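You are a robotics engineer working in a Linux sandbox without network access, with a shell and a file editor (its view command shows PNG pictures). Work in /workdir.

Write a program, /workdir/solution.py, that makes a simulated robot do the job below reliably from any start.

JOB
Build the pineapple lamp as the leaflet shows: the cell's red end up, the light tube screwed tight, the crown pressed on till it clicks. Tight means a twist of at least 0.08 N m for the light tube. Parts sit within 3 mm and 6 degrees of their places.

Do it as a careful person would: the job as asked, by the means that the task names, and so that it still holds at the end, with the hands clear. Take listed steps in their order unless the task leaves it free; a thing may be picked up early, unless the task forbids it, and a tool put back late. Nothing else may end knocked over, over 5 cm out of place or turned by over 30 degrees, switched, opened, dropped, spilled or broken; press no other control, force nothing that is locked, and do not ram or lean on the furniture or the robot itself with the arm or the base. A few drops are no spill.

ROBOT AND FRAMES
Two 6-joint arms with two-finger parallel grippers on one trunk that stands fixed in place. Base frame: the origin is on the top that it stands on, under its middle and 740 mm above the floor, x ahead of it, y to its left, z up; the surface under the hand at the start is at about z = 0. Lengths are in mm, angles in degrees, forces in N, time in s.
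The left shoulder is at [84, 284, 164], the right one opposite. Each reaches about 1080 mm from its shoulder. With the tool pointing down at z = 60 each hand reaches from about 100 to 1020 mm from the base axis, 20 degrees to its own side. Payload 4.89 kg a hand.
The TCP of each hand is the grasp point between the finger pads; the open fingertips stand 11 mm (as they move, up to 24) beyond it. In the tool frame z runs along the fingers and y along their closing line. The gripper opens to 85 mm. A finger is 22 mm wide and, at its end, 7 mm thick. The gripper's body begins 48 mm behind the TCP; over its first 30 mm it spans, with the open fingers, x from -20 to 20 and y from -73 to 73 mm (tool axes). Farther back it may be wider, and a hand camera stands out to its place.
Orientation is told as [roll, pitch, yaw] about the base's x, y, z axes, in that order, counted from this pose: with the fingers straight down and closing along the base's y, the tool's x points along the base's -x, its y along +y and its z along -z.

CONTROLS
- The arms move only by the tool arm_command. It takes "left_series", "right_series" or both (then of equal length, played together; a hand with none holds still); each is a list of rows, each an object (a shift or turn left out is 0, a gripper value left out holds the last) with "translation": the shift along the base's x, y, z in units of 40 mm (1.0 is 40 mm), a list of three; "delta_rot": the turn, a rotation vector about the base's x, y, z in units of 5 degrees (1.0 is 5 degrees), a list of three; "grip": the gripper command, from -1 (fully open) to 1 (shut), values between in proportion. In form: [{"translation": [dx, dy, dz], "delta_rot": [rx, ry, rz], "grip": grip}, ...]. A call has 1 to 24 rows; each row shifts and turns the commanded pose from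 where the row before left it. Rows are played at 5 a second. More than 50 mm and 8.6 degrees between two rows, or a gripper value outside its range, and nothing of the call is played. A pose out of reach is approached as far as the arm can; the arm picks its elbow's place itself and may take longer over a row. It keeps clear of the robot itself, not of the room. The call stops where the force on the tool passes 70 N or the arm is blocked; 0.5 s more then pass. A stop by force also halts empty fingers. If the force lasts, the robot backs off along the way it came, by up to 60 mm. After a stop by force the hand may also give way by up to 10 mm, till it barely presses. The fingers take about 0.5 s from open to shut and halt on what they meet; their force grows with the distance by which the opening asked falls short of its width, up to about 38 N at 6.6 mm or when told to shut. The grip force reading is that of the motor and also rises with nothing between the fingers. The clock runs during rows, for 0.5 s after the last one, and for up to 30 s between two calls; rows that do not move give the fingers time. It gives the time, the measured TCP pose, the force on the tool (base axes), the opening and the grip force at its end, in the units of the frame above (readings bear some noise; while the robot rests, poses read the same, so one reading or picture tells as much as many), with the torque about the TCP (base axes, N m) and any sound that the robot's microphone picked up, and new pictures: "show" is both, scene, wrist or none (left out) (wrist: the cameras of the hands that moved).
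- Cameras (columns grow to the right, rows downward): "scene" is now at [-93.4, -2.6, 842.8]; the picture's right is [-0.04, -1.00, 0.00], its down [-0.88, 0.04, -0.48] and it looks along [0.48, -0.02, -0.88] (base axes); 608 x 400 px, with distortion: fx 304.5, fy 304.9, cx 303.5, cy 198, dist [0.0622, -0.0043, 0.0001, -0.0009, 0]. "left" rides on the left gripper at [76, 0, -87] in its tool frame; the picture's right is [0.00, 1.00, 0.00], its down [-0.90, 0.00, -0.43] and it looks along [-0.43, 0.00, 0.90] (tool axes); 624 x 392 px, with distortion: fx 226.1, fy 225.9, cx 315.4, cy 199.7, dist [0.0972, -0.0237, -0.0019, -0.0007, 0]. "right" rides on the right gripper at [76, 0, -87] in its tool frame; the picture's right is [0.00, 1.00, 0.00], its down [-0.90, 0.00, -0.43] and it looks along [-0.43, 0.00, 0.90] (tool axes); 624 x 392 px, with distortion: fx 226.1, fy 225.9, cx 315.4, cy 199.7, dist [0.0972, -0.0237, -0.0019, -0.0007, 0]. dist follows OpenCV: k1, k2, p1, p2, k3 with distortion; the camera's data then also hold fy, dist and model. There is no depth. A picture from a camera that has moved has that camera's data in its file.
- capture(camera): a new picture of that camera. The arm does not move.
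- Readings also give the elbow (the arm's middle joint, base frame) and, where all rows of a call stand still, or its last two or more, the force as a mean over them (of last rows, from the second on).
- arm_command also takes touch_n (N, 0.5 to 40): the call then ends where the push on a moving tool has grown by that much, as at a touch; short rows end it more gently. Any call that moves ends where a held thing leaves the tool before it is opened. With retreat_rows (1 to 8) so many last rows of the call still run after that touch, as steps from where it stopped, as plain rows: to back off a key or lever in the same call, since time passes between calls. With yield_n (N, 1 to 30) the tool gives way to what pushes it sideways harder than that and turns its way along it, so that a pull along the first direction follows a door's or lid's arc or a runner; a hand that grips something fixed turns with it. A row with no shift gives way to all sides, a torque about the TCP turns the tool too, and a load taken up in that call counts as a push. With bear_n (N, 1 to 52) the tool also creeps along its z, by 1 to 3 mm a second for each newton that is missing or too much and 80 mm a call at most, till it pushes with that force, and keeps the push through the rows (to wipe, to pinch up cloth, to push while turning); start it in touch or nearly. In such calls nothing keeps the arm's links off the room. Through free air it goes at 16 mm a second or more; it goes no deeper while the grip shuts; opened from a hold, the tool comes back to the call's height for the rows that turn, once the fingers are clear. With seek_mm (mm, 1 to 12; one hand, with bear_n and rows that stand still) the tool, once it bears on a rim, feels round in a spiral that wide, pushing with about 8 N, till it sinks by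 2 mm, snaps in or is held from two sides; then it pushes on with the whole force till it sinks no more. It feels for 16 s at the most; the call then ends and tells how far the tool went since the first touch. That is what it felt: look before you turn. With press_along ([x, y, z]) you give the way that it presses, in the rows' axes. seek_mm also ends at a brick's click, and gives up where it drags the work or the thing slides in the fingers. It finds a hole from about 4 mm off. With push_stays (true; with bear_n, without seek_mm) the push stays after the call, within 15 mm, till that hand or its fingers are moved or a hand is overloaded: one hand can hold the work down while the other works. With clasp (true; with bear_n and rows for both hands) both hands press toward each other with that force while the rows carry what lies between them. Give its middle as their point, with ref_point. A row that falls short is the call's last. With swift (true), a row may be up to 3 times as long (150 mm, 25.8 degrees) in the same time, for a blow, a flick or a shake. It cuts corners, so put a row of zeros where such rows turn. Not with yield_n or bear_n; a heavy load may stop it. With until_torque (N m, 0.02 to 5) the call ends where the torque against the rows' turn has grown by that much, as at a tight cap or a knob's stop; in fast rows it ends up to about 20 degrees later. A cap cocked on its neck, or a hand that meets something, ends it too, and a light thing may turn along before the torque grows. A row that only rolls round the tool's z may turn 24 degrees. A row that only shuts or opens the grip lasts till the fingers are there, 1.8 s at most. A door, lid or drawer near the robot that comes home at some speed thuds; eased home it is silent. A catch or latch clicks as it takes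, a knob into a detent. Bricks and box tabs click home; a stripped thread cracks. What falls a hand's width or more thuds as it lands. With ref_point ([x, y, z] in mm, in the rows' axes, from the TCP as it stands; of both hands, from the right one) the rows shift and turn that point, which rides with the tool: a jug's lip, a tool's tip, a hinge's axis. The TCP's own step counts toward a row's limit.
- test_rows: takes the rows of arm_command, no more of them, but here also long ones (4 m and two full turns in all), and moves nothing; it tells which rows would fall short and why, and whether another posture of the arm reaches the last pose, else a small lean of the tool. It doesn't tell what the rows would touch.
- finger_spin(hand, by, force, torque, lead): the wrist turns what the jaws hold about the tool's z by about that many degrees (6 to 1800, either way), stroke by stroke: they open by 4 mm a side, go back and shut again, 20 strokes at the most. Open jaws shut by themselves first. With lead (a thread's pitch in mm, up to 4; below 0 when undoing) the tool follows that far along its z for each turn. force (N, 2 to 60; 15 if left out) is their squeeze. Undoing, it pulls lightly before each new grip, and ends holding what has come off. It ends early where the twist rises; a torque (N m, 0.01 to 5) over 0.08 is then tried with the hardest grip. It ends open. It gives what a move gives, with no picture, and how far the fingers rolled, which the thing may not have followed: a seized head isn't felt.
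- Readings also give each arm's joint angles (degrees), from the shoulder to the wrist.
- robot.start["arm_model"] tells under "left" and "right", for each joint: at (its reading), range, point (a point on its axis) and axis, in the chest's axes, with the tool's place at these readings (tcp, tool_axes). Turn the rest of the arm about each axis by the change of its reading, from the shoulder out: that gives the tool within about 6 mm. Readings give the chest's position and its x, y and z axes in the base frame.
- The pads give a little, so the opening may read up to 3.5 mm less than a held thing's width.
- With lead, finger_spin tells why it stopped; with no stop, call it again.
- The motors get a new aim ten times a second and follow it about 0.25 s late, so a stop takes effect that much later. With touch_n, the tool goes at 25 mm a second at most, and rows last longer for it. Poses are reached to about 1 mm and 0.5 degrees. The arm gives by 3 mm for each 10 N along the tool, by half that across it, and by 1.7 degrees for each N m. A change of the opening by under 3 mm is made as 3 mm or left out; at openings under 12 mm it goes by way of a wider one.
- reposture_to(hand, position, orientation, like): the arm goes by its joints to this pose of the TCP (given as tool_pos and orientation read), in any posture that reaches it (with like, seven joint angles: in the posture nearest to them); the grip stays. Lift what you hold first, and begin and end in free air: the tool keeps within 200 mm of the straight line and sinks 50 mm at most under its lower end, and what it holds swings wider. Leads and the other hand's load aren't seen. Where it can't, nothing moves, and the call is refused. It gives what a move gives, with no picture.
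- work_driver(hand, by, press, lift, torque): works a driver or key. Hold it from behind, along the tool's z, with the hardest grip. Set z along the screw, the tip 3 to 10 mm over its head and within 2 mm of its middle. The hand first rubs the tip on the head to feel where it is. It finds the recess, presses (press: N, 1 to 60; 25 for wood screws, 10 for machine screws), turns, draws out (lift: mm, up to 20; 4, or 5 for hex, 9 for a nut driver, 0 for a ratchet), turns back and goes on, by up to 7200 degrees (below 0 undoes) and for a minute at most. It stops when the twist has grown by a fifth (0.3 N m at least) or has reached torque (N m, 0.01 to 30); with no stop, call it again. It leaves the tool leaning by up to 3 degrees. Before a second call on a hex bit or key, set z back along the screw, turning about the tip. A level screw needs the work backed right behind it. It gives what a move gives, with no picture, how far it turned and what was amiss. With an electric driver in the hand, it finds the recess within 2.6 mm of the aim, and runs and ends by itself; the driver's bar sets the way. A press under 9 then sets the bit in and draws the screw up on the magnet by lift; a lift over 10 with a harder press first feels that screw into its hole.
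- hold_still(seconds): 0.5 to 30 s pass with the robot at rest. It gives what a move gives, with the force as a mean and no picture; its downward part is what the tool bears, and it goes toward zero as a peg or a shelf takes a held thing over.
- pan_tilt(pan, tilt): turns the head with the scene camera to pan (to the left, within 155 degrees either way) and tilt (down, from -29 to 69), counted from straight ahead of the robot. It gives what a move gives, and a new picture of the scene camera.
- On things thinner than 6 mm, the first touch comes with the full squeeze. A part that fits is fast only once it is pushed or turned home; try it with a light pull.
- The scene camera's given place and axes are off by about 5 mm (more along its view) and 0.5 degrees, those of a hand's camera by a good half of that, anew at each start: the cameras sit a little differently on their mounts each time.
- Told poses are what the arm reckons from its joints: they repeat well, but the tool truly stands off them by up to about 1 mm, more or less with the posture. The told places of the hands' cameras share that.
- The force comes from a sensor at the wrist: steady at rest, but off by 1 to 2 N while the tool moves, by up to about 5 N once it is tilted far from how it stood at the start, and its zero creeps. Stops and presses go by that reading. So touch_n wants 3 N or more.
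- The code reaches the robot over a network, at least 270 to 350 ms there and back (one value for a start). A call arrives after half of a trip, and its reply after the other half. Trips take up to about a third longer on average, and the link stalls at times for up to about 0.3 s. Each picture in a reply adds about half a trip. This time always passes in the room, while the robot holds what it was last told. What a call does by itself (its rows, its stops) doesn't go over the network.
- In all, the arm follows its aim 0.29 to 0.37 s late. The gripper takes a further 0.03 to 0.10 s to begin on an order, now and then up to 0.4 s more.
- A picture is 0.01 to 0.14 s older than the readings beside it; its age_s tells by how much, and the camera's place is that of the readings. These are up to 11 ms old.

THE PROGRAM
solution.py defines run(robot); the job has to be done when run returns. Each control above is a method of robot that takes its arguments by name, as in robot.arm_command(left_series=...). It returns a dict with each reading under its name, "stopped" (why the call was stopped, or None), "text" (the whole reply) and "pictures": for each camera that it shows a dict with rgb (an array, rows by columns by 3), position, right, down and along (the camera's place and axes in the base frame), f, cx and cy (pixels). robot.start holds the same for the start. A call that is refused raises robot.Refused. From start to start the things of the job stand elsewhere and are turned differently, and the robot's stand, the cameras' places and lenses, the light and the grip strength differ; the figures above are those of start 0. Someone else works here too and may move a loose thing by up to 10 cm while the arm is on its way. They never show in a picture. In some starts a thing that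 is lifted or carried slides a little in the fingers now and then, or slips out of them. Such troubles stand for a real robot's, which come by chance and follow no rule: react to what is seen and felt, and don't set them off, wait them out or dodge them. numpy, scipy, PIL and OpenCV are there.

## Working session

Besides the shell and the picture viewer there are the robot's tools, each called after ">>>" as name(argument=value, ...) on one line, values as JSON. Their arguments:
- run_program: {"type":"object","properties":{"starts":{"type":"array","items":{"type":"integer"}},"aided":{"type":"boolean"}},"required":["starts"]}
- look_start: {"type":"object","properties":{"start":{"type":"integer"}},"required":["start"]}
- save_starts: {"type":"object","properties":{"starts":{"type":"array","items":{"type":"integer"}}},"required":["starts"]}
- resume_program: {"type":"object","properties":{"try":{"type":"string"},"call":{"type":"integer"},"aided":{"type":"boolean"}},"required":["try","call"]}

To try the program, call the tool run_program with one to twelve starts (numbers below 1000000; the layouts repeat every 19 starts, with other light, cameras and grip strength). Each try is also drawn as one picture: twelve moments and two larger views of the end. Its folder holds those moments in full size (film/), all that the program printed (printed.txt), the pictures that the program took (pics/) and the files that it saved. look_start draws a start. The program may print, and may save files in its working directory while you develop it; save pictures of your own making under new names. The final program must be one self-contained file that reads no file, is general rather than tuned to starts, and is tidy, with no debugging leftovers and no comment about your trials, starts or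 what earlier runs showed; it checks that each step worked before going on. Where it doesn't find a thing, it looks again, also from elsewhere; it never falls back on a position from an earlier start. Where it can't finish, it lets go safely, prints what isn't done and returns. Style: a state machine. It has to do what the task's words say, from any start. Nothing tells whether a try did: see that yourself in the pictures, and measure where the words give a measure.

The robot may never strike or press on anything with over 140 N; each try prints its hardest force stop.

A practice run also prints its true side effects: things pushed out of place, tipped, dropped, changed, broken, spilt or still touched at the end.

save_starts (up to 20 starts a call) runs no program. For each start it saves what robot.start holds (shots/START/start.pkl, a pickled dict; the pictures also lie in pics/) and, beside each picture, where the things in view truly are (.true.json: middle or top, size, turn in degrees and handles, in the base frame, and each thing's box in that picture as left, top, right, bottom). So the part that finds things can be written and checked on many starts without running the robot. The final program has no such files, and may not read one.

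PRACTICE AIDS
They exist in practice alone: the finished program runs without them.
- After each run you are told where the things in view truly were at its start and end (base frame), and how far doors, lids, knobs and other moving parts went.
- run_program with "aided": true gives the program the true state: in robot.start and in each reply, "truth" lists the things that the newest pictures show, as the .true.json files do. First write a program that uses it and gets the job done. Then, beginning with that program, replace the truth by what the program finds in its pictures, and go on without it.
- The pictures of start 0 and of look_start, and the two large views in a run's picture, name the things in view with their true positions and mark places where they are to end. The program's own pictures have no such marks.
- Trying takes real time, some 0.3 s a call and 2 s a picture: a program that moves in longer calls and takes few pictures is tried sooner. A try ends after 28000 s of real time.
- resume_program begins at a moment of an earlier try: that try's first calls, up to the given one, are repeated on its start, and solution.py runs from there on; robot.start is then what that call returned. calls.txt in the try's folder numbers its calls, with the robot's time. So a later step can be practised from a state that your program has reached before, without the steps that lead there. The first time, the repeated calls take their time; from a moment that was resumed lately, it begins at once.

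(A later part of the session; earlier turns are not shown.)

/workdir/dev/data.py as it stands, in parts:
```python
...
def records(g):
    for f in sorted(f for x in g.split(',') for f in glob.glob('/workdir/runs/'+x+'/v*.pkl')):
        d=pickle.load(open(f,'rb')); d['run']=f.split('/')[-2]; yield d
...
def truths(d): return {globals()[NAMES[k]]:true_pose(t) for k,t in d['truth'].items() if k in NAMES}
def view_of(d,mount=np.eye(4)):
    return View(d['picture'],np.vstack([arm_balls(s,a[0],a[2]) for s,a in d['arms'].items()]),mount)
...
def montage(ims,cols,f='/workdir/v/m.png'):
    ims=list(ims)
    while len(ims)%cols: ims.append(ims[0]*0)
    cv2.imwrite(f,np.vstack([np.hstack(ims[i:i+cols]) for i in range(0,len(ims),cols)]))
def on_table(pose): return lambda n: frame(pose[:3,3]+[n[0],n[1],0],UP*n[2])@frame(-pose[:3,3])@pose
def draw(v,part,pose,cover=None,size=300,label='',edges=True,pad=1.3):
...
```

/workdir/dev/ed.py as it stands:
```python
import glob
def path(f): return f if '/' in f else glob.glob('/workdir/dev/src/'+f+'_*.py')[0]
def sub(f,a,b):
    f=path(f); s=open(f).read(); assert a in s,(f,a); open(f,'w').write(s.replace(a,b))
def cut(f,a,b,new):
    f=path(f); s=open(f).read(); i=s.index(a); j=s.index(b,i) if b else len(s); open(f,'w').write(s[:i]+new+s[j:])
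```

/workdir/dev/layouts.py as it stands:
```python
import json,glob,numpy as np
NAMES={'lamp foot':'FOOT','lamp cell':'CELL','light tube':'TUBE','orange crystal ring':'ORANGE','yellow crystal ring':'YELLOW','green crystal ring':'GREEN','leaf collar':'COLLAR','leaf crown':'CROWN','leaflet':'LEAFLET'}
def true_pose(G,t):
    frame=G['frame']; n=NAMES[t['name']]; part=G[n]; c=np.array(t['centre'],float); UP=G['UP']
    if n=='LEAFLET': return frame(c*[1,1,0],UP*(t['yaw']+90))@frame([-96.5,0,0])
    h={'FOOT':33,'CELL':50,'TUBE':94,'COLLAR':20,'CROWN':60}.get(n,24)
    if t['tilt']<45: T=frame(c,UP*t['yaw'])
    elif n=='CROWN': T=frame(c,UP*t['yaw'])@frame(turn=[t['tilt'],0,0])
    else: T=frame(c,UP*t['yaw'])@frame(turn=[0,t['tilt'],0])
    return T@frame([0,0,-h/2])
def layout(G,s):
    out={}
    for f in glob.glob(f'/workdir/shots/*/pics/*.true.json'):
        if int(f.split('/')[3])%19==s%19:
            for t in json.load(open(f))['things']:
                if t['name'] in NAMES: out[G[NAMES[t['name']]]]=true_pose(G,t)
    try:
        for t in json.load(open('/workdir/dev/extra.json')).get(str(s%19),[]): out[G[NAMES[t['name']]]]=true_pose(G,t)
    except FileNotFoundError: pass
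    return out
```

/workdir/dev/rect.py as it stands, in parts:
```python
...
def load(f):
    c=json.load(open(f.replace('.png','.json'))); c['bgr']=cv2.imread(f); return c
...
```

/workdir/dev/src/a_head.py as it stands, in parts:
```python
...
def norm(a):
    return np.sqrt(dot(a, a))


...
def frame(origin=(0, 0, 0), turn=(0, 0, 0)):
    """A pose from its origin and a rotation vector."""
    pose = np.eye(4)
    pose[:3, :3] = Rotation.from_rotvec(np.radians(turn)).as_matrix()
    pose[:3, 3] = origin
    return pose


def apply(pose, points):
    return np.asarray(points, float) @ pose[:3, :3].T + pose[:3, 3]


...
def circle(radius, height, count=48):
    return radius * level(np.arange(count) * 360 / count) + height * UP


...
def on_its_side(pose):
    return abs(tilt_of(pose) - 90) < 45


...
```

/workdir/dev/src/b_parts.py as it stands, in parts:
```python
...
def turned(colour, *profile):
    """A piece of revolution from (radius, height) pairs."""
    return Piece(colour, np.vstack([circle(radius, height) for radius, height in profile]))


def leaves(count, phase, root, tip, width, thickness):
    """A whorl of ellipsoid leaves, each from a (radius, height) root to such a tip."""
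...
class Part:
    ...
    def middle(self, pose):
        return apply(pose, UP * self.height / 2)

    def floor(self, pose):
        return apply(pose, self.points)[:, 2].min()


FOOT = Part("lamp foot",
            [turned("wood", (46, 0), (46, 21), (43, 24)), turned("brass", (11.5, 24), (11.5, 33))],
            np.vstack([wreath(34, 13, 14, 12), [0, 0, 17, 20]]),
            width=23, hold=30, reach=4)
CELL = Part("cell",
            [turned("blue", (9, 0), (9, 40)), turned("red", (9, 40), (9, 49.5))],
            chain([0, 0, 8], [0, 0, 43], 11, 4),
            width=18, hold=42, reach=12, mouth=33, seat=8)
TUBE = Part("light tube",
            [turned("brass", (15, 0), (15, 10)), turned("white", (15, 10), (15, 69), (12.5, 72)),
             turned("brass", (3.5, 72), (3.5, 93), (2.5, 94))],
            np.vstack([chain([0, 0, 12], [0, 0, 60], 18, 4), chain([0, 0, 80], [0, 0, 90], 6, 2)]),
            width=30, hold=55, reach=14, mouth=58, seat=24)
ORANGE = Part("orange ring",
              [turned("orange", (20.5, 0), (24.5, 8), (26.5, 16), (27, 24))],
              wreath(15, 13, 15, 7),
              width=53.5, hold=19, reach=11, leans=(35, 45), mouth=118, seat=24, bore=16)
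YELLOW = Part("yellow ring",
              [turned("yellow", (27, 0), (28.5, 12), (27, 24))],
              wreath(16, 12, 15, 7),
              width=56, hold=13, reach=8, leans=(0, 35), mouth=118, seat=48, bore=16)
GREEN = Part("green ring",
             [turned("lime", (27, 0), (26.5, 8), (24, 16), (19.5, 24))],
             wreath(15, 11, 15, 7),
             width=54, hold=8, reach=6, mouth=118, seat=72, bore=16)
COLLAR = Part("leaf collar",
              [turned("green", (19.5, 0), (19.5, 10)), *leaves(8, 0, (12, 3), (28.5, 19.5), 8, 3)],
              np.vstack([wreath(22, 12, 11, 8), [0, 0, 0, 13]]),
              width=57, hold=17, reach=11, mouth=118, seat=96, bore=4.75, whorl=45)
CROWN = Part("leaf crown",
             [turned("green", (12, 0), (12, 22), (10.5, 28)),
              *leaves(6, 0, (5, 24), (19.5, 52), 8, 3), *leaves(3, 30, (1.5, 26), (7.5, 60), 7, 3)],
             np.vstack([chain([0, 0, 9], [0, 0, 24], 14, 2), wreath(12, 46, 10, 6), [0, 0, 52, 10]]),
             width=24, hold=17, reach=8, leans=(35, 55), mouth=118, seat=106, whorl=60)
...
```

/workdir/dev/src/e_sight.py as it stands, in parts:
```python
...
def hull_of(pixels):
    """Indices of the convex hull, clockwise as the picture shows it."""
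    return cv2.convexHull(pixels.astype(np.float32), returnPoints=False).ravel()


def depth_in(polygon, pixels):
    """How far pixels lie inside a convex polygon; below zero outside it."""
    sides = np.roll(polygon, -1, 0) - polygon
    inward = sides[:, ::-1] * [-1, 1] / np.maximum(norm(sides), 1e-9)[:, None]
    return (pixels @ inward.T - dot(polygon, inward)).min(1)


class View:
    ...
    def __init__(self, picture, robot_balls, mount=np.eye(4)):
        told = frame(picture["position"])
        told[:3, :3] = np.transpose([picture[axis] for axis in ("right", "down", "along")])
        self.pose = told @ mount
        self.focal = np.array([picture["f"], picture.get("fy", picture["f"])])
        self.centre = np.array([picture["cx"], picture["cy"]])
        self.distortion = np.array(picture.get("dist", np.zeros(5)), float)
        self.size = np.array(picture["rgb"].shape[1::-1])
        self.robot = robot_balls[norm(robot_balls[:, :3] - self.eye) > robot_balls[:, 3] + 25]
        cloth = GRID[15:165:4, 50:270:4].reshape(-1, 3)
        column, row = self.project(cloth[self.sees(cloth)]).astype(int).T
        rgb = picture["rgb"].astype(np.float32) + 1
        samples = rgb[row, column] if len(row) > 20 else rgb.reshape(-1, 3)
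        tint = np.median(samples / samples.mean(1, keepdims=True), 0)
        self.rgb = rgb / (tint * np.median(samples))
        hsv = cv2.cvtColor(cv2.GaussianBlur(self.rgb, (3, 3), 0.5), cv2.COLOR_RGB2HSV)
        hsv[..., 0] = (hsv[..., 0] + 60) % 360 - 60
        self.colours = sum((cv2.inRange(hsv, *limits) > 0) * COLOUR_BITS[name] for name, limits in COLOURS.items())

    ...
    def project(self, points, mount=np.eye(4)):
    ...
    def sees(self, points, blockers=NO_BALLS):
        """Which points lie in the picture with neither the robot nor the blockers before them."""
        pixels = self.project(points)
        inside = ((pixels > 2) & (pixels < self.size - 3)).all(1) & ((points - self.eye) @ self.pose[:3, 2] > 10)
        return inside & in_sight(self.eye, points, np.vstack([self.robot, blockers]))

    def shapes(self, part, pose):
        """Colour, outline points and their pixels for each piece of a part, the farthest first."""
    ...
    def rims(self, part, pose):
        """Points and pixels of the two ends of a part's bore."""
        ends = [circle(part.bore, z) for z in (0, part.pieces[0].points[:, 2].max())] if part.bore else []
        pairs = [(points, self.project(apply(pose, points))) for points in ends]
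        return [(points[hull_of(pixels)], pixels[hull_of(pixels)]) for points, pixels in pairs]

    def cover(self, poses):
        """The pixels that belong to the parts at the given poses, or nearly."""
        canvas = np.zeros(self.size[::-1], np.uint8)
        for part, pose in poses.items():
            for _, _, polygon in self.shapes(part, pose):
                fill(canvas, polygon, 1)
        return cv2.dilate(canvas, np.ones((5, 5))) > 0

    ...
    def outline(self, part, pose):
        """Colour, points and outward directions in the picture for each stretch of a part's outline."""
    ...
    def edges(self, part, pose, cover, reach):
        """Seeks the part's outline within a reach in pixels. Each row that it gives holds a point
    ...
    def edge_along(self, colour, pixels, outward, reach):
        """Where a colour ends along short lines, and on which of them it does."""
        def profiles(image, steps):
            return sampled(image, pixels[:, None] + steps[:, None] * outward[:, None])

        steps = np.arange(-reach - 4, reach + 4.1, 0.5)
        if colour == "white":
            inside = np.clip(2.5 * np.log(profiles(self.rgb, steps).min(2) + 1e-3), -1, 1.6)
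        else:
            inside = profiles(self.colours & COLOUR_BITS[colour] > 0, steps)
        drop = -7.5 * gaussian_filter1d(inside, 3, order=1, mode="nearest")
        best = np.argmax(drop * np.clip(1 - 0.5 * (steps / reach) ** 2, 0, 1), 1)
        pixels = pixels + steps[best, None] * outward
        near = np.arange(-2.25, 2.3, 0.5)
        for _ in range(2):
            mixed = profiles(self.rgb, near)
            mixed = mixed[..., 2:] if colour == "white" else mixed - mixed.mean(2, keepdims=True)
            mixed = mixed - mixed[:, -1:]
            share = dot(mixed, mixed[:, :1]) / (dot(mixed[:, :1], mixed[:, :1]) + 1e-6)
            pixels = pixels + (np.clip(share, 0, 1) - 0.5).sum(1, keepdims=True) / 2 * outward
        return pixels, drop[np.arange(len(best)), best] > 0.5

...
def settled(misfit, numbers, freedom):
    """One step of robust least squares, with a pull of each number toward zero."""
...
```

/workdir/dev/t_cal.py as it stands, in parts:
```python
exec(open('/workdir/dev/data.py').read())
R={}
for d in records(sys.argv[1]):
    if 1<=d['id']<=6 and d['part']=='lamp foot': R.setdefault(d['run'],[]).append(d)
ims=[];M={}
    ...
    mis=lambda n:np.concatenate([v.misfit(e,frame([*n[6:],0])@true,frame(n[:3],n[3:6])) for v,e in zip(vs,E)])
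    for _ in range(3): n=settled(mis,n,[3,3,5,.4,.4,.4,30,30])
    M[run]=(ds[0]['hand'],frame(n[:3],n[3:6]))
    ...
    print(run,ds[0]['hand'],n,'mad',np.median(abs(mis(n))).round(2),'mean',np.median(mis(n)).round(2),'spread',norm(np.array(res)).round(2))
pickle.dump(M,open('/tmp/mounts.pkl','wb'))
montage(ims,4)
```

View /workdir/v/m.png

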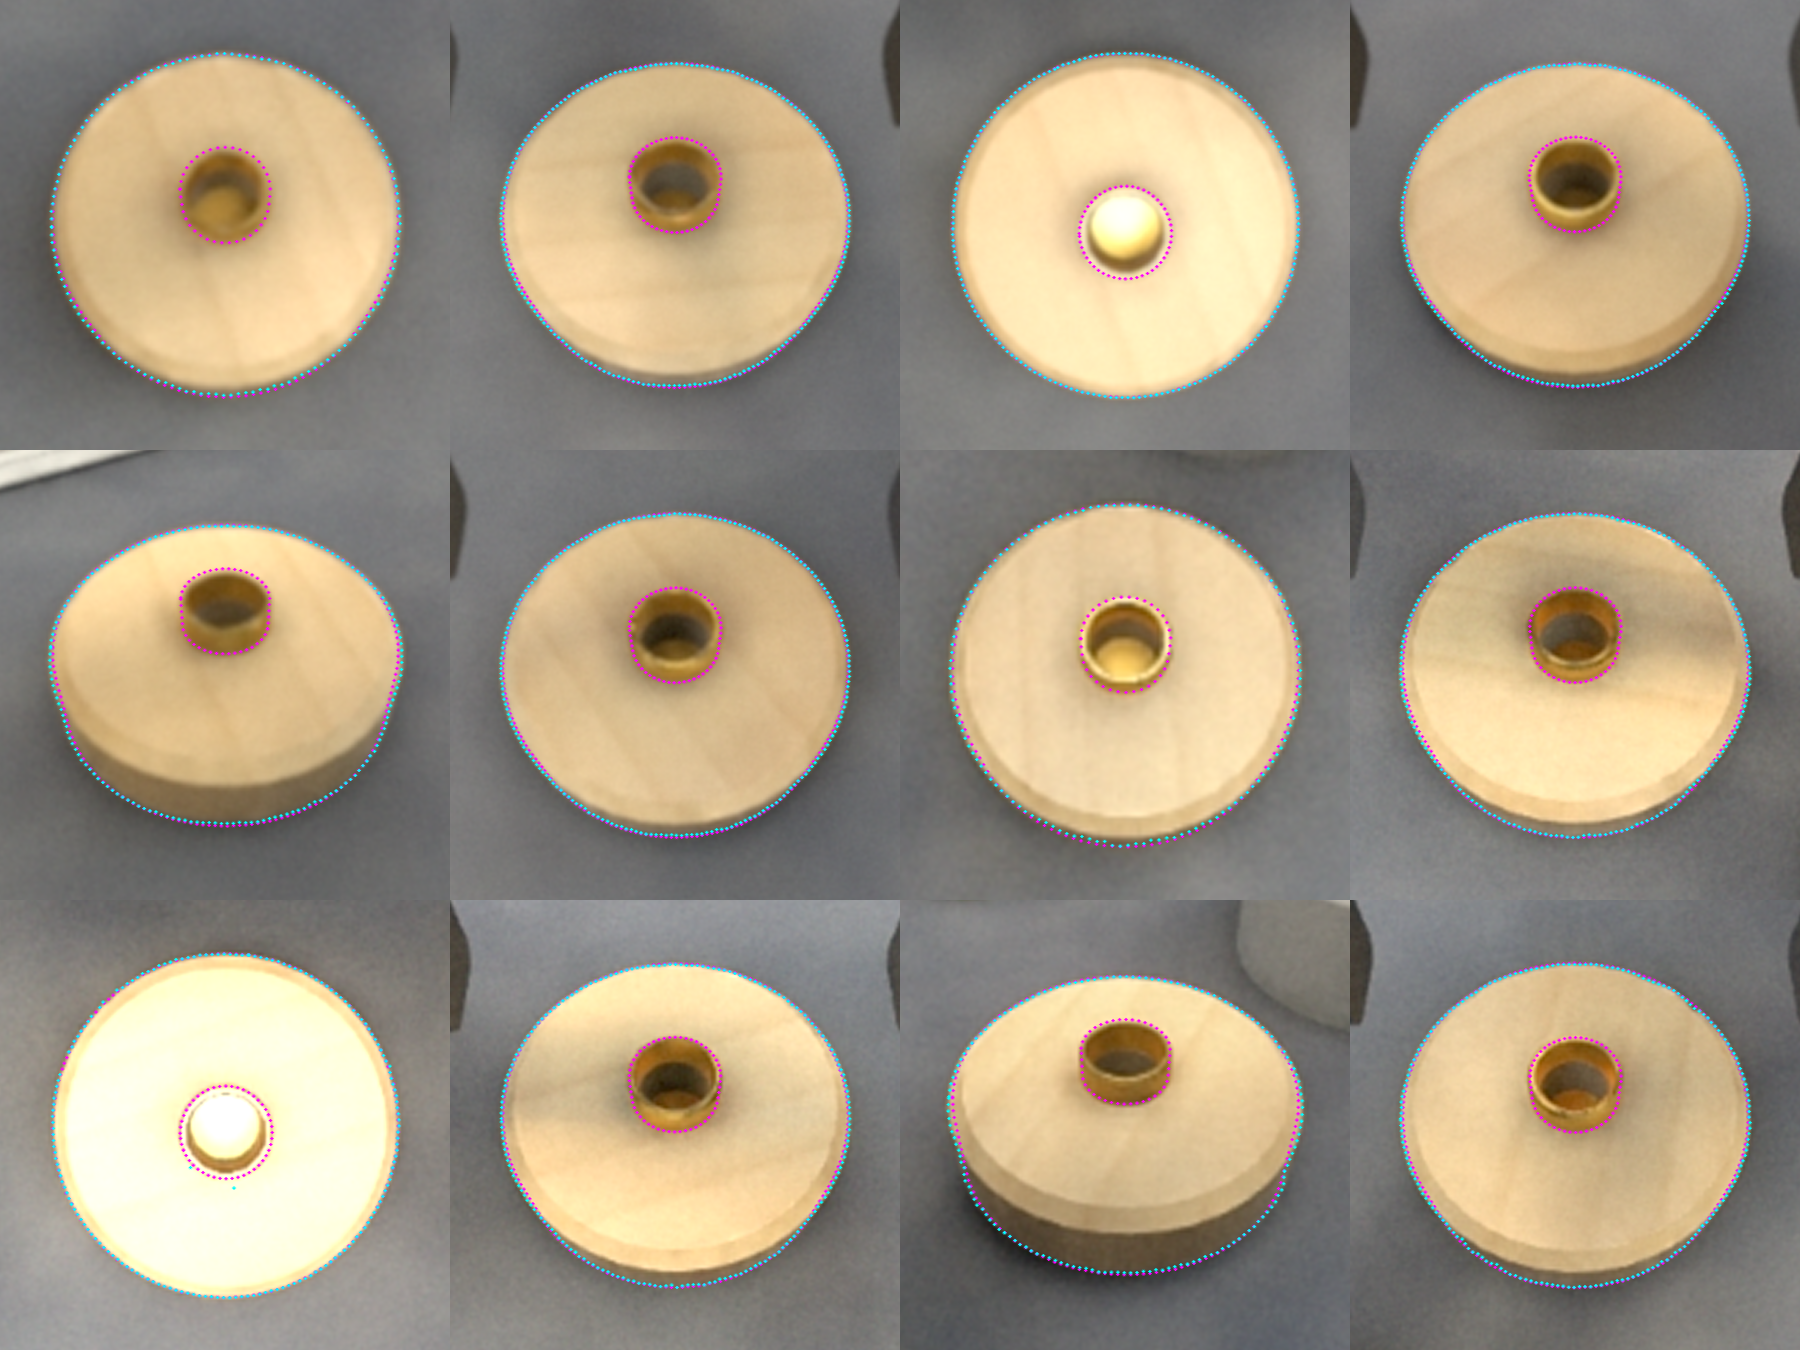

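```bash
cd /workdir/dev && export OMP_NUM_THREADS=1 && cat > t_shape.py <<'E'
exec(open('/workdir/dev/data.py').read())
R={}
for d in records('01[34]*'):
    if (1<=d['id']<=6 and d['part']=='lamp foot') or d['tag']=='verify' and d['part'] in('cell',): R.setdefault(d['run'],[]).append(d)
D=[]
for r,(run,ds) in enumerate(R.items()):
    T=truths(ds[5]); true=frame(T[FOOT][:3,3]*[1,1,0])
    for d in ds[:6]:
        v=view_of(d); cover=v.cover({p:t for p,t in T.items() if p is not FOOT})
        pose=v.fit(FOOT,lambda n:frame(n)@true,[30,30,10],cover); e=v.edges(FOOT,pose,cover,3); e=e[norm(e[:,:2])>30]
        D.append((r,v,true,e[:,3:5]))
def prof(s,kind):
    if kind==0: return [(s[0],0),(s[1],s[2]),(s[3],24)]
    return [(s[0],0),(s[1],s[4]),(s[1],s[2]),(s[3],24)]
for kind,usef,usesw in ((0,0,0),(1,0,0),(0,0,1),(0,1,1),(1,0,1)):
    def res(x):
        pts=np.vstack([circle(a,b,96) for a,b in prof(x[:5],kind)]); out=[]
        for r,v,true,px in D:
            n=x[5+10*r:15+10*r]; p=v.project(apply(frame([*n[6:8],0])@true,pts),frame(n[:3],n[3:6])); p=(p-v.centre)*(1+usef*n[8]/100)+v.centre
            out.append(depth_in(p[hull_of(p)],px)+usesw*n[9])
        return np.concatenate(out+[(x[5:].reshape(-1,10)/[3,3,5,.4,.4,.4,30,30,3,1]).ravel()*.5,(x[:5]-x0[:5])*.02])
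    x0=np.r_[45,46,20,43,3,np.zeros(10*len(R))]
    s=least_squares(res,x0,loss='soft_l1',f_scale=.3,diff_step=None,max_nfev=12,x_scale=1.0)
    print(kind,usef,usesw,s.x[:5],'cost',s.cost.round(1),'mad',np.median(abs(s.fun)).round(3)); print(s.x[5:].reshape(-1,10))
E
time python t_shape.py
```

```text
0 0 0 [45.36 46.39 19.97 42.6   3.  ] cost 427.7 mad 0.247
[[ 0.28  1.29  5.3  -0.12  0.19 -0.21  0.22 -0.41  0.   -0.  ]
 [ 0.8  -0.5  -6.13 -0.11  0.71 -0.83  0.29 -0.12 -0.   -0.  ]
 [ 0.89 -1.26  2.64  0.2   0.67 -1.15  0.42  0.36  0.    0.  ]
 [ 0.69 -0.79  2.2   0.42  0.37 -0.68  0.61  0.44 -0.    0.  ]
 [ 0.82  0.31  6.07  0.39  0.07 -0.88  1.45 -0.65  0.   -0.  ]
 [-0.07  0.27 -2.7  -0.11  0.11 -0.01  0.11  0.01 -0.    0.  ]
 [ 0.41 -0.71 -8.13  0.14  0.51 -0.35  0.43 -0.31  0.    0.  ]]
1 0 0 [43.88 46.29 20.19 42.67  4.89] cost 332.1 mad 0.24
[[ 0.23  1.48  5.16 -0.05  0.2  -0.23  0.16 -0.34 -0.    0.  ]
 [ 0.91 -0.35 -5.61 -0.    0.68 -0.96  0.17  0.01  0.   -0.  ]
 [ 0.84 -1.14  2.27  0.22  0.6  -0.99  0.42  0.46 -0.    0.  ]
 [ 0.72 -0.82  2.02  0.42  0.36 -0.75  0.56  0.47  0.   -0.  ]
 [ 0.67  0.29  6.13  0.42  0.1  -0.69  1.49 -0.66  0.   -0.  ]
 [-0.01  0.22 -2.97 -0.17  0.13 -0.07  0.05  0.01 -0.    0.  ]
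 [ 0.46 -0.69 -7.77  0.14  0.51 -0.46  0.29 -0.16  0.    0.  ]]
0 0 1 [45.43 46.47 20.09 42.81  3.  ] cost 345.0 mad 0.185
[[ 0.17  0.83  1.58 -0.31  0.2  -0.13  0.25 -0.45  0.    1.08]
 [ 0.73  0.04 -1.87  0.07  0.74 -0.66  0.26 -0.04  0.   -1.23]
 [ 0.76 -1.34  0.91  0.14  0.62 -0.96  0.47  0.43 -0.    0.34]
 [ 0.69 -0.99  0.87  0.35  0.37 -0.65  0.62  0.45 -0.    0.27]
 [ 0.58  0.05  1.39  0.28  0.13 -0.54  1.52 -0.69 -0.    1.34]
 [-0.05  0.51 -1.21 -0.03  0.12 -0.07  0.13  0.01  0.   -0.65]
 [ 0.43 -0.19 -2.4   0.3   0.52 -0.25  0.4  -0.21  0.   -1.52]]
0 1 1 [45.33 46.42 20.01 42.86  3.  ] cost 433.6 mad 0.224
[[ 0.07  0.25  0.49 -0.49  0.23  0.01  0.27 -0.46  0.74  1.14]
 [ 0.34 -0.05 -0.46  0.04  0.85 -0.11  0.28 -0.01 -0.77 -1.14]
 [ 0.35 -0.24  0.2   0.47  0.75 -0.17  0.47  0.47  0.32  0.49]
 [ 0.28 -0.25  0.2   0.63  0.55 -0.14  0.66  0.53  0.31  0.44]
 [ 0.16  0.03  0.48  0.26  0.25 -0.11  1.49 -0.62  0.77  1.32]
 [ 0.02  0.1  -0.28 -0.15  0.1  -0.    0.13  0.   -0.46 -0.59]
 [ 0.2  -0.13 -0.62  0.33  0.59 -0.    0.38 -0.18 -1.   -1.42]]
1 0 1 [44.3  46.38 20.17 42.73  3.93] cost 406.6 mad 0.267
[[ 0.09  0.22  0.7  -0.46  0.23 -0.02  0.2  -0.39 -0.    1.35]
 [ 0.39 -0.05 -0.78  0.08  0.84 -0.21  0.22  0.03  0.   -1.66]
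 [ 0.4  -0.37  0.25  0.48  0.73 -0.27  0.45  0.54 -0.    0.46]
 [ 0.4  -0.43  0.28  0.62  0.49 -0.34  0.56  0.61 -0.    0.34]
 [ 0.21 -0.02  0.65  0.31  0.23 -0.19  1.46 -0.62  0.    1.52]
 [ 0.01  0.11 -0.51 -0.09  0.1   0.01  0.11  0.06 -0.   -0.96]
 [ 0.24 -0.17 -1.02  0.36  0.59 -0.06  0.33 -0.13  0.   -2.08]]
real	0m45.580s
user	0m45.032s
sys	0m0.581s
```

```bash
cd /workdir/dev && export OMP_NUM_THREADS=1 && python - <<'E'
from ed import *
sub('./t_shape.py','''        return np.concatenate(out+[(x[5:].reshape(-1,10)/[3,3,5,.4,.4,.4,30,30,3,1]).ravel()*.5,(x[:5]-x0[:5])*.02])''','''        return np.concatenate(out)''')
cut('./t_shape.py','    s=least_sq',None,'''    n=0*x0
    for _ in range(4): n=settled(lambda n:res(n+x0),n,4*np.r_[[20]*5,[3,3,8,.4,.4,.4,30,30,3,1]*len(R)])
    x=n+x0; print(kind,usef,usesw,x[:5],'mad',np.median(abs(res(x))).round(3)); print(x[5:].reshape(-1,10))
''')
sub('./t_shape.py','((0,0,0),(1,0,0),(0,0,1),(0,1,1),(1,0,1))','((0,0,0),(1,0,0),(1,1,0),(1,0,1),(1,1,1))')
import glob,json,collections
S=collections.defaultdict(collections.Counter)
for f in glob.glob('/workdir/shots/*/pics/*scene*.true.json'):
    for t in json.load(open(f))['things']: S[t['name']][tuple(t['size'])]+=1
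for k,v in S.items(): print(k,dict(v))
E
time python t_shape.py
```

```text
lamp foot {(92.0, 92.0, 33.0): 80}
orange crystal ring {(56.0, 56.0, 24.0): 76}
yellow crystal ring {(58.0, 58.0, 24.0): 80}
green crystal ring {(55.0, 55.0, 24.0): 80}
leaf collar {(60.0, 60.0, 20.0): 78}
light tube {(30.0, 30.0, 94.0): 73}
leaf crown {(40.0, 35.0, 60.0): 80}
sealed bead pot {(62.0, 62.0, 78.0): 221}
leaflet {(420.0, 193.0, 265.0): 80}
lamp cell {(18.0, 18.0, 50.0): 74}
0 0 0 [45.79 46.76 20.15 43.12  3.  ] mad 0.144
[[ 0.72  2.22  3.46  0.15  0.04  0.06  0.15 -0.39  0.    0.  ]
 [ 2.92 -1.23 -6.66 -0.33  0.07  0.01  0.18 -0.07  0.    0.  ]
 [ 1.56 -2.77  0.89 -0.28  0.37 -0.73  0.46  0.38  0.    0.  ]
 [ 2.22 -1.99  0.64  0.06 -0.11  0.04  0.62  0.39  0.    0.  ]
 [ 1.93  0.08  3.96  0.31 -0.3  -0.07  1.44 -0.69  0.    0.  ]
 [-0.55  0.37 -4.41 -0.09  0.26 -0.32  0.09  0.03  0.    0.  ]
 [ 2.74 -1.47 -8.19 -0.09 -0.17  0.36  0.3  -0.22  0.    0.  ]]
1 0 0 [44.43 46.67 20.3  43.08  4.76] mad 0.16
[[ 0.55  2.27  3.39  0.19  0.1  -0.01  0.12 -0.35  0.    0.  ]
 [ 2.77 -1.33 -6.58 -0.36  0.12 -0.09  0.15 -0.04  0.    0.  ]
 [ 1.81 -2.65  0.84 -0.23  0.29 -0.53  0.45  0.39  0.    0.  ]
 [ 2.06 -1.86  0.59  0.11 -0.06 -0.    0.6   0.41  0.    0.  ]
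 [ 2.01 -0.04  3.81  0.3  -0.33 -0.05  1.44 -0.69  0.    0.  ]
 [-0.38  0.34 -4.47 -0.09  0.2  -0.21  0.06  0.06  0.    0.  ]
 [ 2.72 -1.28 -8.19 -0.03 -0.17  0.34  0.26 -0.2   0.    0.  ]]
1 1 0 [45.55 47.53 20.79 44.73  4.03] mad 0.158
[[ 0.54  0.69  3.86 -0.32  0.09 -0.02  0.13 -0.36 -2.37  0.  ]
 [ 2.8  -3.02 -2.54 -0.86  0.13 -0.11  0.12 -0.02 -4.31  0.  ]
 [ 1.74 -4.39  2.7  -0.76  0.32 -0.57  0.45  0.41 -3.14  0.  ]
 [ 2.12 -3.7   3.18 -0.44 -0.08 -0.01  0.6   0.43 -3.56  0.  ]
 [ 2.1  -1.26  2.5  -0.08 -0.35  0.02  1.46 -0.71 -1.3   0.  ]
 [-0.19 -1.68 -0.08 -0.69  0.14 -0.14  0.05  0.08 -4.5   0.  ]
 [ 2.79 -3.11 -5.83 -0.56 -0.18  0.34  0.24 -0.19 -3.35  0.  ]]
1 0 1 [46.77 48.56 21.11 46.12  3.99] mad 0.153
[[  0.51   1.18  -1.    -0.16   0.1   -0.03   0.13  -0.36   0.    -1.14]
 [  2.84  -1.67  -9.61  -0.43   0.1   -0.12   0.12  -0.03   0.    -1.62]
 [  1.75  -3.61  -2.82  -0.5    0.31  -0.58   0.45   0.41   0.    -1.4 ]
 [  2.16  -2.77  -2.82  -0.15  -0.09   0.01   0.6    0.43   0.    -1.5 ]
 [  2.12  -1.25  -1.17  -0.07  -0.35   0.02   1.45  -0.71   0.    -0.9 ]
 [ -0.32  -0.3   -7.42  -0.26   0.18  -0.19   0.05   0.08   0.    -1.63]
 [  2.88  -2.19 -11.87  -0.28  -0.2    0.37   0.25  -0.19   0.    -1.38]]
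1 1 1 [46.64 48.44 21.07 45.95  4.01] mad 0.153
[[  0.52   0.62   0.99  -0.34   0.1   -0.03   0.12  -0.35  -1.56  -0.71]
 [  2.82  -1.64  -9.26  -0.43   0.11  -0.13   0.12  -0.03  -0.08  -1.53]
 [  1.76  -3.05  -4.02  -0.33   0.3   -0.57   0.45   0.4    1.28  -1.62]
 [  2.16  -2.66  -2.71  -0.11  -0.09   0.01   0.6    0.43   0.13  -1.46]
 [  2.1   -1.75   0.7   -0.22  -0.35   0.02   1.45  -0.72  -1.49  -0.47]
 [ -0.29  -0.46  -6.49  -0.31   0.17  -0.17   0.05   0.08  -0.56  -1.45]
 [  2.84  -1.82 -12.54  -0.17  -0.19   0.35   0.25  -0.19   0.79  -1.48]]
real	0m22.933s
user	0m22.414s
sys	0m0.578s
```

```bash
cd /workdir/dev && export OMP_NUM_THREADS=1 && python - <<'E'
from ed import *
sub('./t_shape.py','((0,0,0),(1,0,0),(1,1,0),(1,0,1),(1,1,1))','((0,0,0),(1,0,0))')
sub('e','mixed = profiles(self.rgb, near)','mixed = profiles(self.light, near)')
sub('e','''        hsv = cv2''','''        self.light = self.rgb ** 2.2
        hsv = cv2''')
E
time python t_shape.py
```

```text
0 0 0 [44.98 45.99 20.   42.09  3.  ] mad 0.155
[[ 0.68  2.66  4.72  0.28  0.05  0.    0.12 -0.43  0.    0.  ]
 [ 2.65 -0.76 -4.75 -0.22  0.15 -0.11  0.19 -0.08  0.    0.  ]
 [ 1.76 -2.26  2.37 -0.15  0.31 -0.57  0.44  0.35  0.    0.  ]
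 [ 2.08 -1.37  2.56  0.23 -0.07  0.04  0.62  0.36  0.    0.  ]
 [ 2.19  0.58  5.33  0.44 -0.39  0.12  1.43 -0.72  0.    0.  ]
 [-0.59  0.97 -2.46  0.07  0.28 -0.29  0.09  0.01  0.    0.  ]
 [ 2.65 -0.93 -6.63  0.05 -0.15  0.35  0.3  -0.27  0.    0.  ]]
1 0 0 [43.63 45.97 20.08 42.14  4.39] mad 0.165
[[ 0.44  2.51  4.5   0.26  0.13 -0.07  0.09 -0.36  0.    0.  ]
 [ 2.62 -1.23 -4.8  -0.35  0.16 -0.15  0.15 -0.04  0.    0.  ]
 [ 1.81 -2.55  2.18 -0.22  0.29 -0.49  0.42  0.38  0.    0.  ]
 [ 2.01 -1.73  2.38  0.14 -0.04  0.04  0.59  0.39  0.    0.  ]
 [ 2.11  0.36  4.95  0.42 -0.36  0.06  1.42 -0.73  0.    0.  ]
 [-0.44  0.58 -2.66 -0.03  0.23 -0.17  0.05  0.05  0.    0.  ]
 [ 2.61 -1.13 -6.79  0.   -0.14  0.3   0.25 -0.24  0.    0.  ]]
real	0m11.930s
user	0m11.190s
sys	0m0.824s
```

```bash
cd /workdir/dev && export OMP_NUM_THREADS=1 && python - <<'E'
from ed import *
sub('b','(46, 0), (46, 21), (43, 24)','(45, 0), (46, 20), (42, 24)')
sub('b','(11.5, 24), (11.5, 33)','(11, 24), (11, 33)')
sub('./t_cal.py','[3,3,5,.4,.4,.4,30,30]','[12,12,30,1.5,1.5,1.5,100,100]')
sub('./t_cal.py','[30,30,10]','[100,100,50]')
E
python t_cal.py '01[34]*'
cat > t_shape2.py <<'E'
exec(open('/workdir/dev/data.py').read())
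M=pickle.load(open('/tmp/mounts.pkl','rb'))
recs=[d for d in records('01[34]*') if d['run'] in M and d['hand']==M[d['run']][0]]
def ring(c): return lambda s:([turned(c,(s[0],0),(s[1],5),(s[2],12),(s[3],19),(s[4],24))],s[5])
SH={ORANGE:(ring('orange'),[20.5,23.5,25.8,26.9,27,16]),YELLOW:(ring('yellow'),[27,28,28.5,28,27,16]),GREEN:(ring('lime'),[27,26.9,25.5,22.8,19.5,16]),
 CELL:(lambda s:([turned('blue',(s[0],0),(s[0],s[1])),turned('red',(s[2],s[1]),(s[2],s[3]))],0),[9,40,9,49.5]),
 TUBE:(lambda s:([turned("brass",(s[0],0),(s[0],s[1])),turned("white",(s[2],s[1]),(s[2],s[3]),(s[4],72)),turned("brass",(s[5],72),(s[5],s[6]))],0),[15,10,15,69,12.5,3.5,93.5]),
 COLLAR:(lambda s:([turned("green",(s[0],0),(s[1],10)),*leaves(8,0,s[2:4],s[4:6],s[6],s[7])],s[8]),[19.5,19.5,12,3,28.5,19.5,8,3,4.75]),
 CROWN:(lambda s:([turned("green",(s[0],0),(s[0],s[1]),(s[2],28)),*leaves(6,0,s[3:5],s[5:7],s[7],s[8]),*leaves(3,30,s[9:11],s[11:13],s[13],s[14])],0),[12,22,10.5,5,24,19.5,52,8,3,1.5,26,7.5,60,7,3])}
ims=[]
for part in [globals()[a] for a in sys.argv[1:]]:
    mk,s0=SH[part]; s0=np.array(s0,float); n=0*s0; D=[]
    def use(n): part.pieces,part.bore=mk(s0+n)
    use(n)
    for d in recs:
        T=truths(d)
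        if part not in T or part.floor(T[part])>3 or (d['part']==part.name and d['tag']!='locate'): continue
        if norm(np.array(d['picture']['position'])-T[part][:3,3])>270: continue
        v=view_of(d,M[d['run']][1])
        if v.sees(apply(T[part],part.points[::5])).mean()<.98: continue
        pose=frame([0,0,-part.floor(T[part])])@T[part]
        if part is CROWN and on_its_side(pose): pose[2,3]=11.93
        D.append([v,pose,v.cover({p:t for p,t in T.items() if p is not part}),(d['run'],*T[part][:3,3].round()),pose,d])
    for it in range(4):
        G={}
        for x in D:
            x[1]=x[0].fit(part,on_table(x[1]),[50,50,60],x[2],(3,3)); G.setdefault(x[3],[]).append(x)
        dev=[]
        for g in G.values():
            m=np.mean([part.middle(x[1]) for x in g],0)
            for x in g:
                if len(g)>2: dev.append(norm(m-part.middle(x[1]))); x[1]=frame(m-part.middle(x[1]))@x[1]
        E=[]
        for v,pose,cover,*_ in D:
            for k,(col,p,o) in enumerate(v.outline(part,pose)):
                if not len(p): continue
                px=v.project(apply(pose,p)); q,f=v.edge_along(col,px,o,3); f&=~cover[tuple(np.clip(px.round(),0,v.size-1).astype(int)[:,::-1].T)]
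                if f.any(): E.append((v,pose,col if k<len(part.pieces) else 'bore',q[f]))
        def res(n):
            use(n); out=[]; last=None
            for v,pose,col,q in E:
                if v is not last: sh=v.shapes(part,pose); rims=v.rims(part,pose); last=v
                out.append(np.min([depth_in(r,q) for _,r in rims],0) if col=='bore' else np.max([depth_in(p,q) for c,_,p in sh if c==col],0))
            return np.concatenate(out)
        n=settled(res,n,[2]*len(n)); r=res(n)
    print(part.name,len(D),(s0+n).round(1).tolist(),'mad',np.median(abs(r)).round(2),'dev',np.percentile(dev,[50,90,100]))
    ims+=[draw(x[0],part,x[1],x[2],310,f"{x[5]['run']} {x[5]['id']}") for x in D[::len(D)//6][:6]]
montage(ims,6,'/workdir/v/m%s.png'%sys.argv[1])
E
(python t_shape2.py CELL TUBE ORANGE YELLOW GREEN & python t_shape2.py COLLAR CROWN; wait)
```

```text
013_start0 left [ 0.76  2.74  4.85  0.3   0.03  0.06  0.12 -0.42] mad 0.16 mean 0.01 spread [0.11 0.11 0.08 0.18 0.64 0.  ]
014_start10 left [ 2.74 -0.78 -4.6  -0.22  0.12 -0.05  0.2  -0.08] mad 0.19 mean -0.01 spread [0.26 0.1  0.09 0.12 0.51 0.12]
014_start22 left [ 2.01 -2.29  2.49 -0.16  0.23 -0.4   0.44  0.34] mad 0.15 mean -0.01 spread [0.1  0.06 0.18 0.13 0.77 0.17]
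014_start24 left [ 2.11 -1.4   2.68  0.22 -0.07  0.05  0.62  0.36] mad 0.16 mean 0.0 spread [0.07 0.11 0.1  0.14 0.76 0.06]
014_start26 left [ 2.15  0.49  5.44  0.41 -0.38  0.06  1.42 -0.72] mad 0.16 mean 0.01 spread [0.11 0.12 0.04 0.03 1.49 0.11]
014_start30 left [-0.56  1.04 -2.33  0.09  0.27 -0.27  0.09  0.02] mad 0.19 mean -0.01 spread [0.09 0.16 0.09 0.19 0.72 0.31]
014_start37 left [ 2.54 -0.82 -6.49  0.08 -0.12  0.28  0.3  -0.27] mad 0.14 mean -0.01 spread [0.03 0.09 0.12 0.13 0.47 0.14]
cell 21 [9.0, 40.2, 8.6, 47.3] mad 0.22 dev [0.73 1.23 1.36]
light tube 43 [14.5, 12.4, 14.9, 68.5, 11.5, 3.4, 93.5] mad 0.33 dev [0.41 1.39 1.57]
orange ring 24 [19.4, 24.4, 27.6, 28.0, 26.2, 16.3] mad 0.41 dev [0.19 0.47 0.56]
yellow ring 25 [26.4, 28.8, 29.2, 28.7, 26.1, 16.3] mad 0.5 dev [0.51 1.02 3.15]
green ring 40 [25.2, 27.7, 27.0, 24.2, 19.4, 16.2] mad 0.58 dev [0.43 1.16 2.68]
leaf collar 32 [19.2, 19.7, 10.7, 2.1, 27.6, 17.5, 7.8, 3.7, 5.1] mad 0.4 dev [0.35 0.76 2.02]
leaf crown 42 [11.5, 22.1, 10.0, 5.5, 22.6, 18.0, 50.1, 6.0, 5.9, 1.7, 26.2, 7.1, 60.3, 5.2, 6.0] mad 0.43 dev [0.4  1.05 1.34]
```

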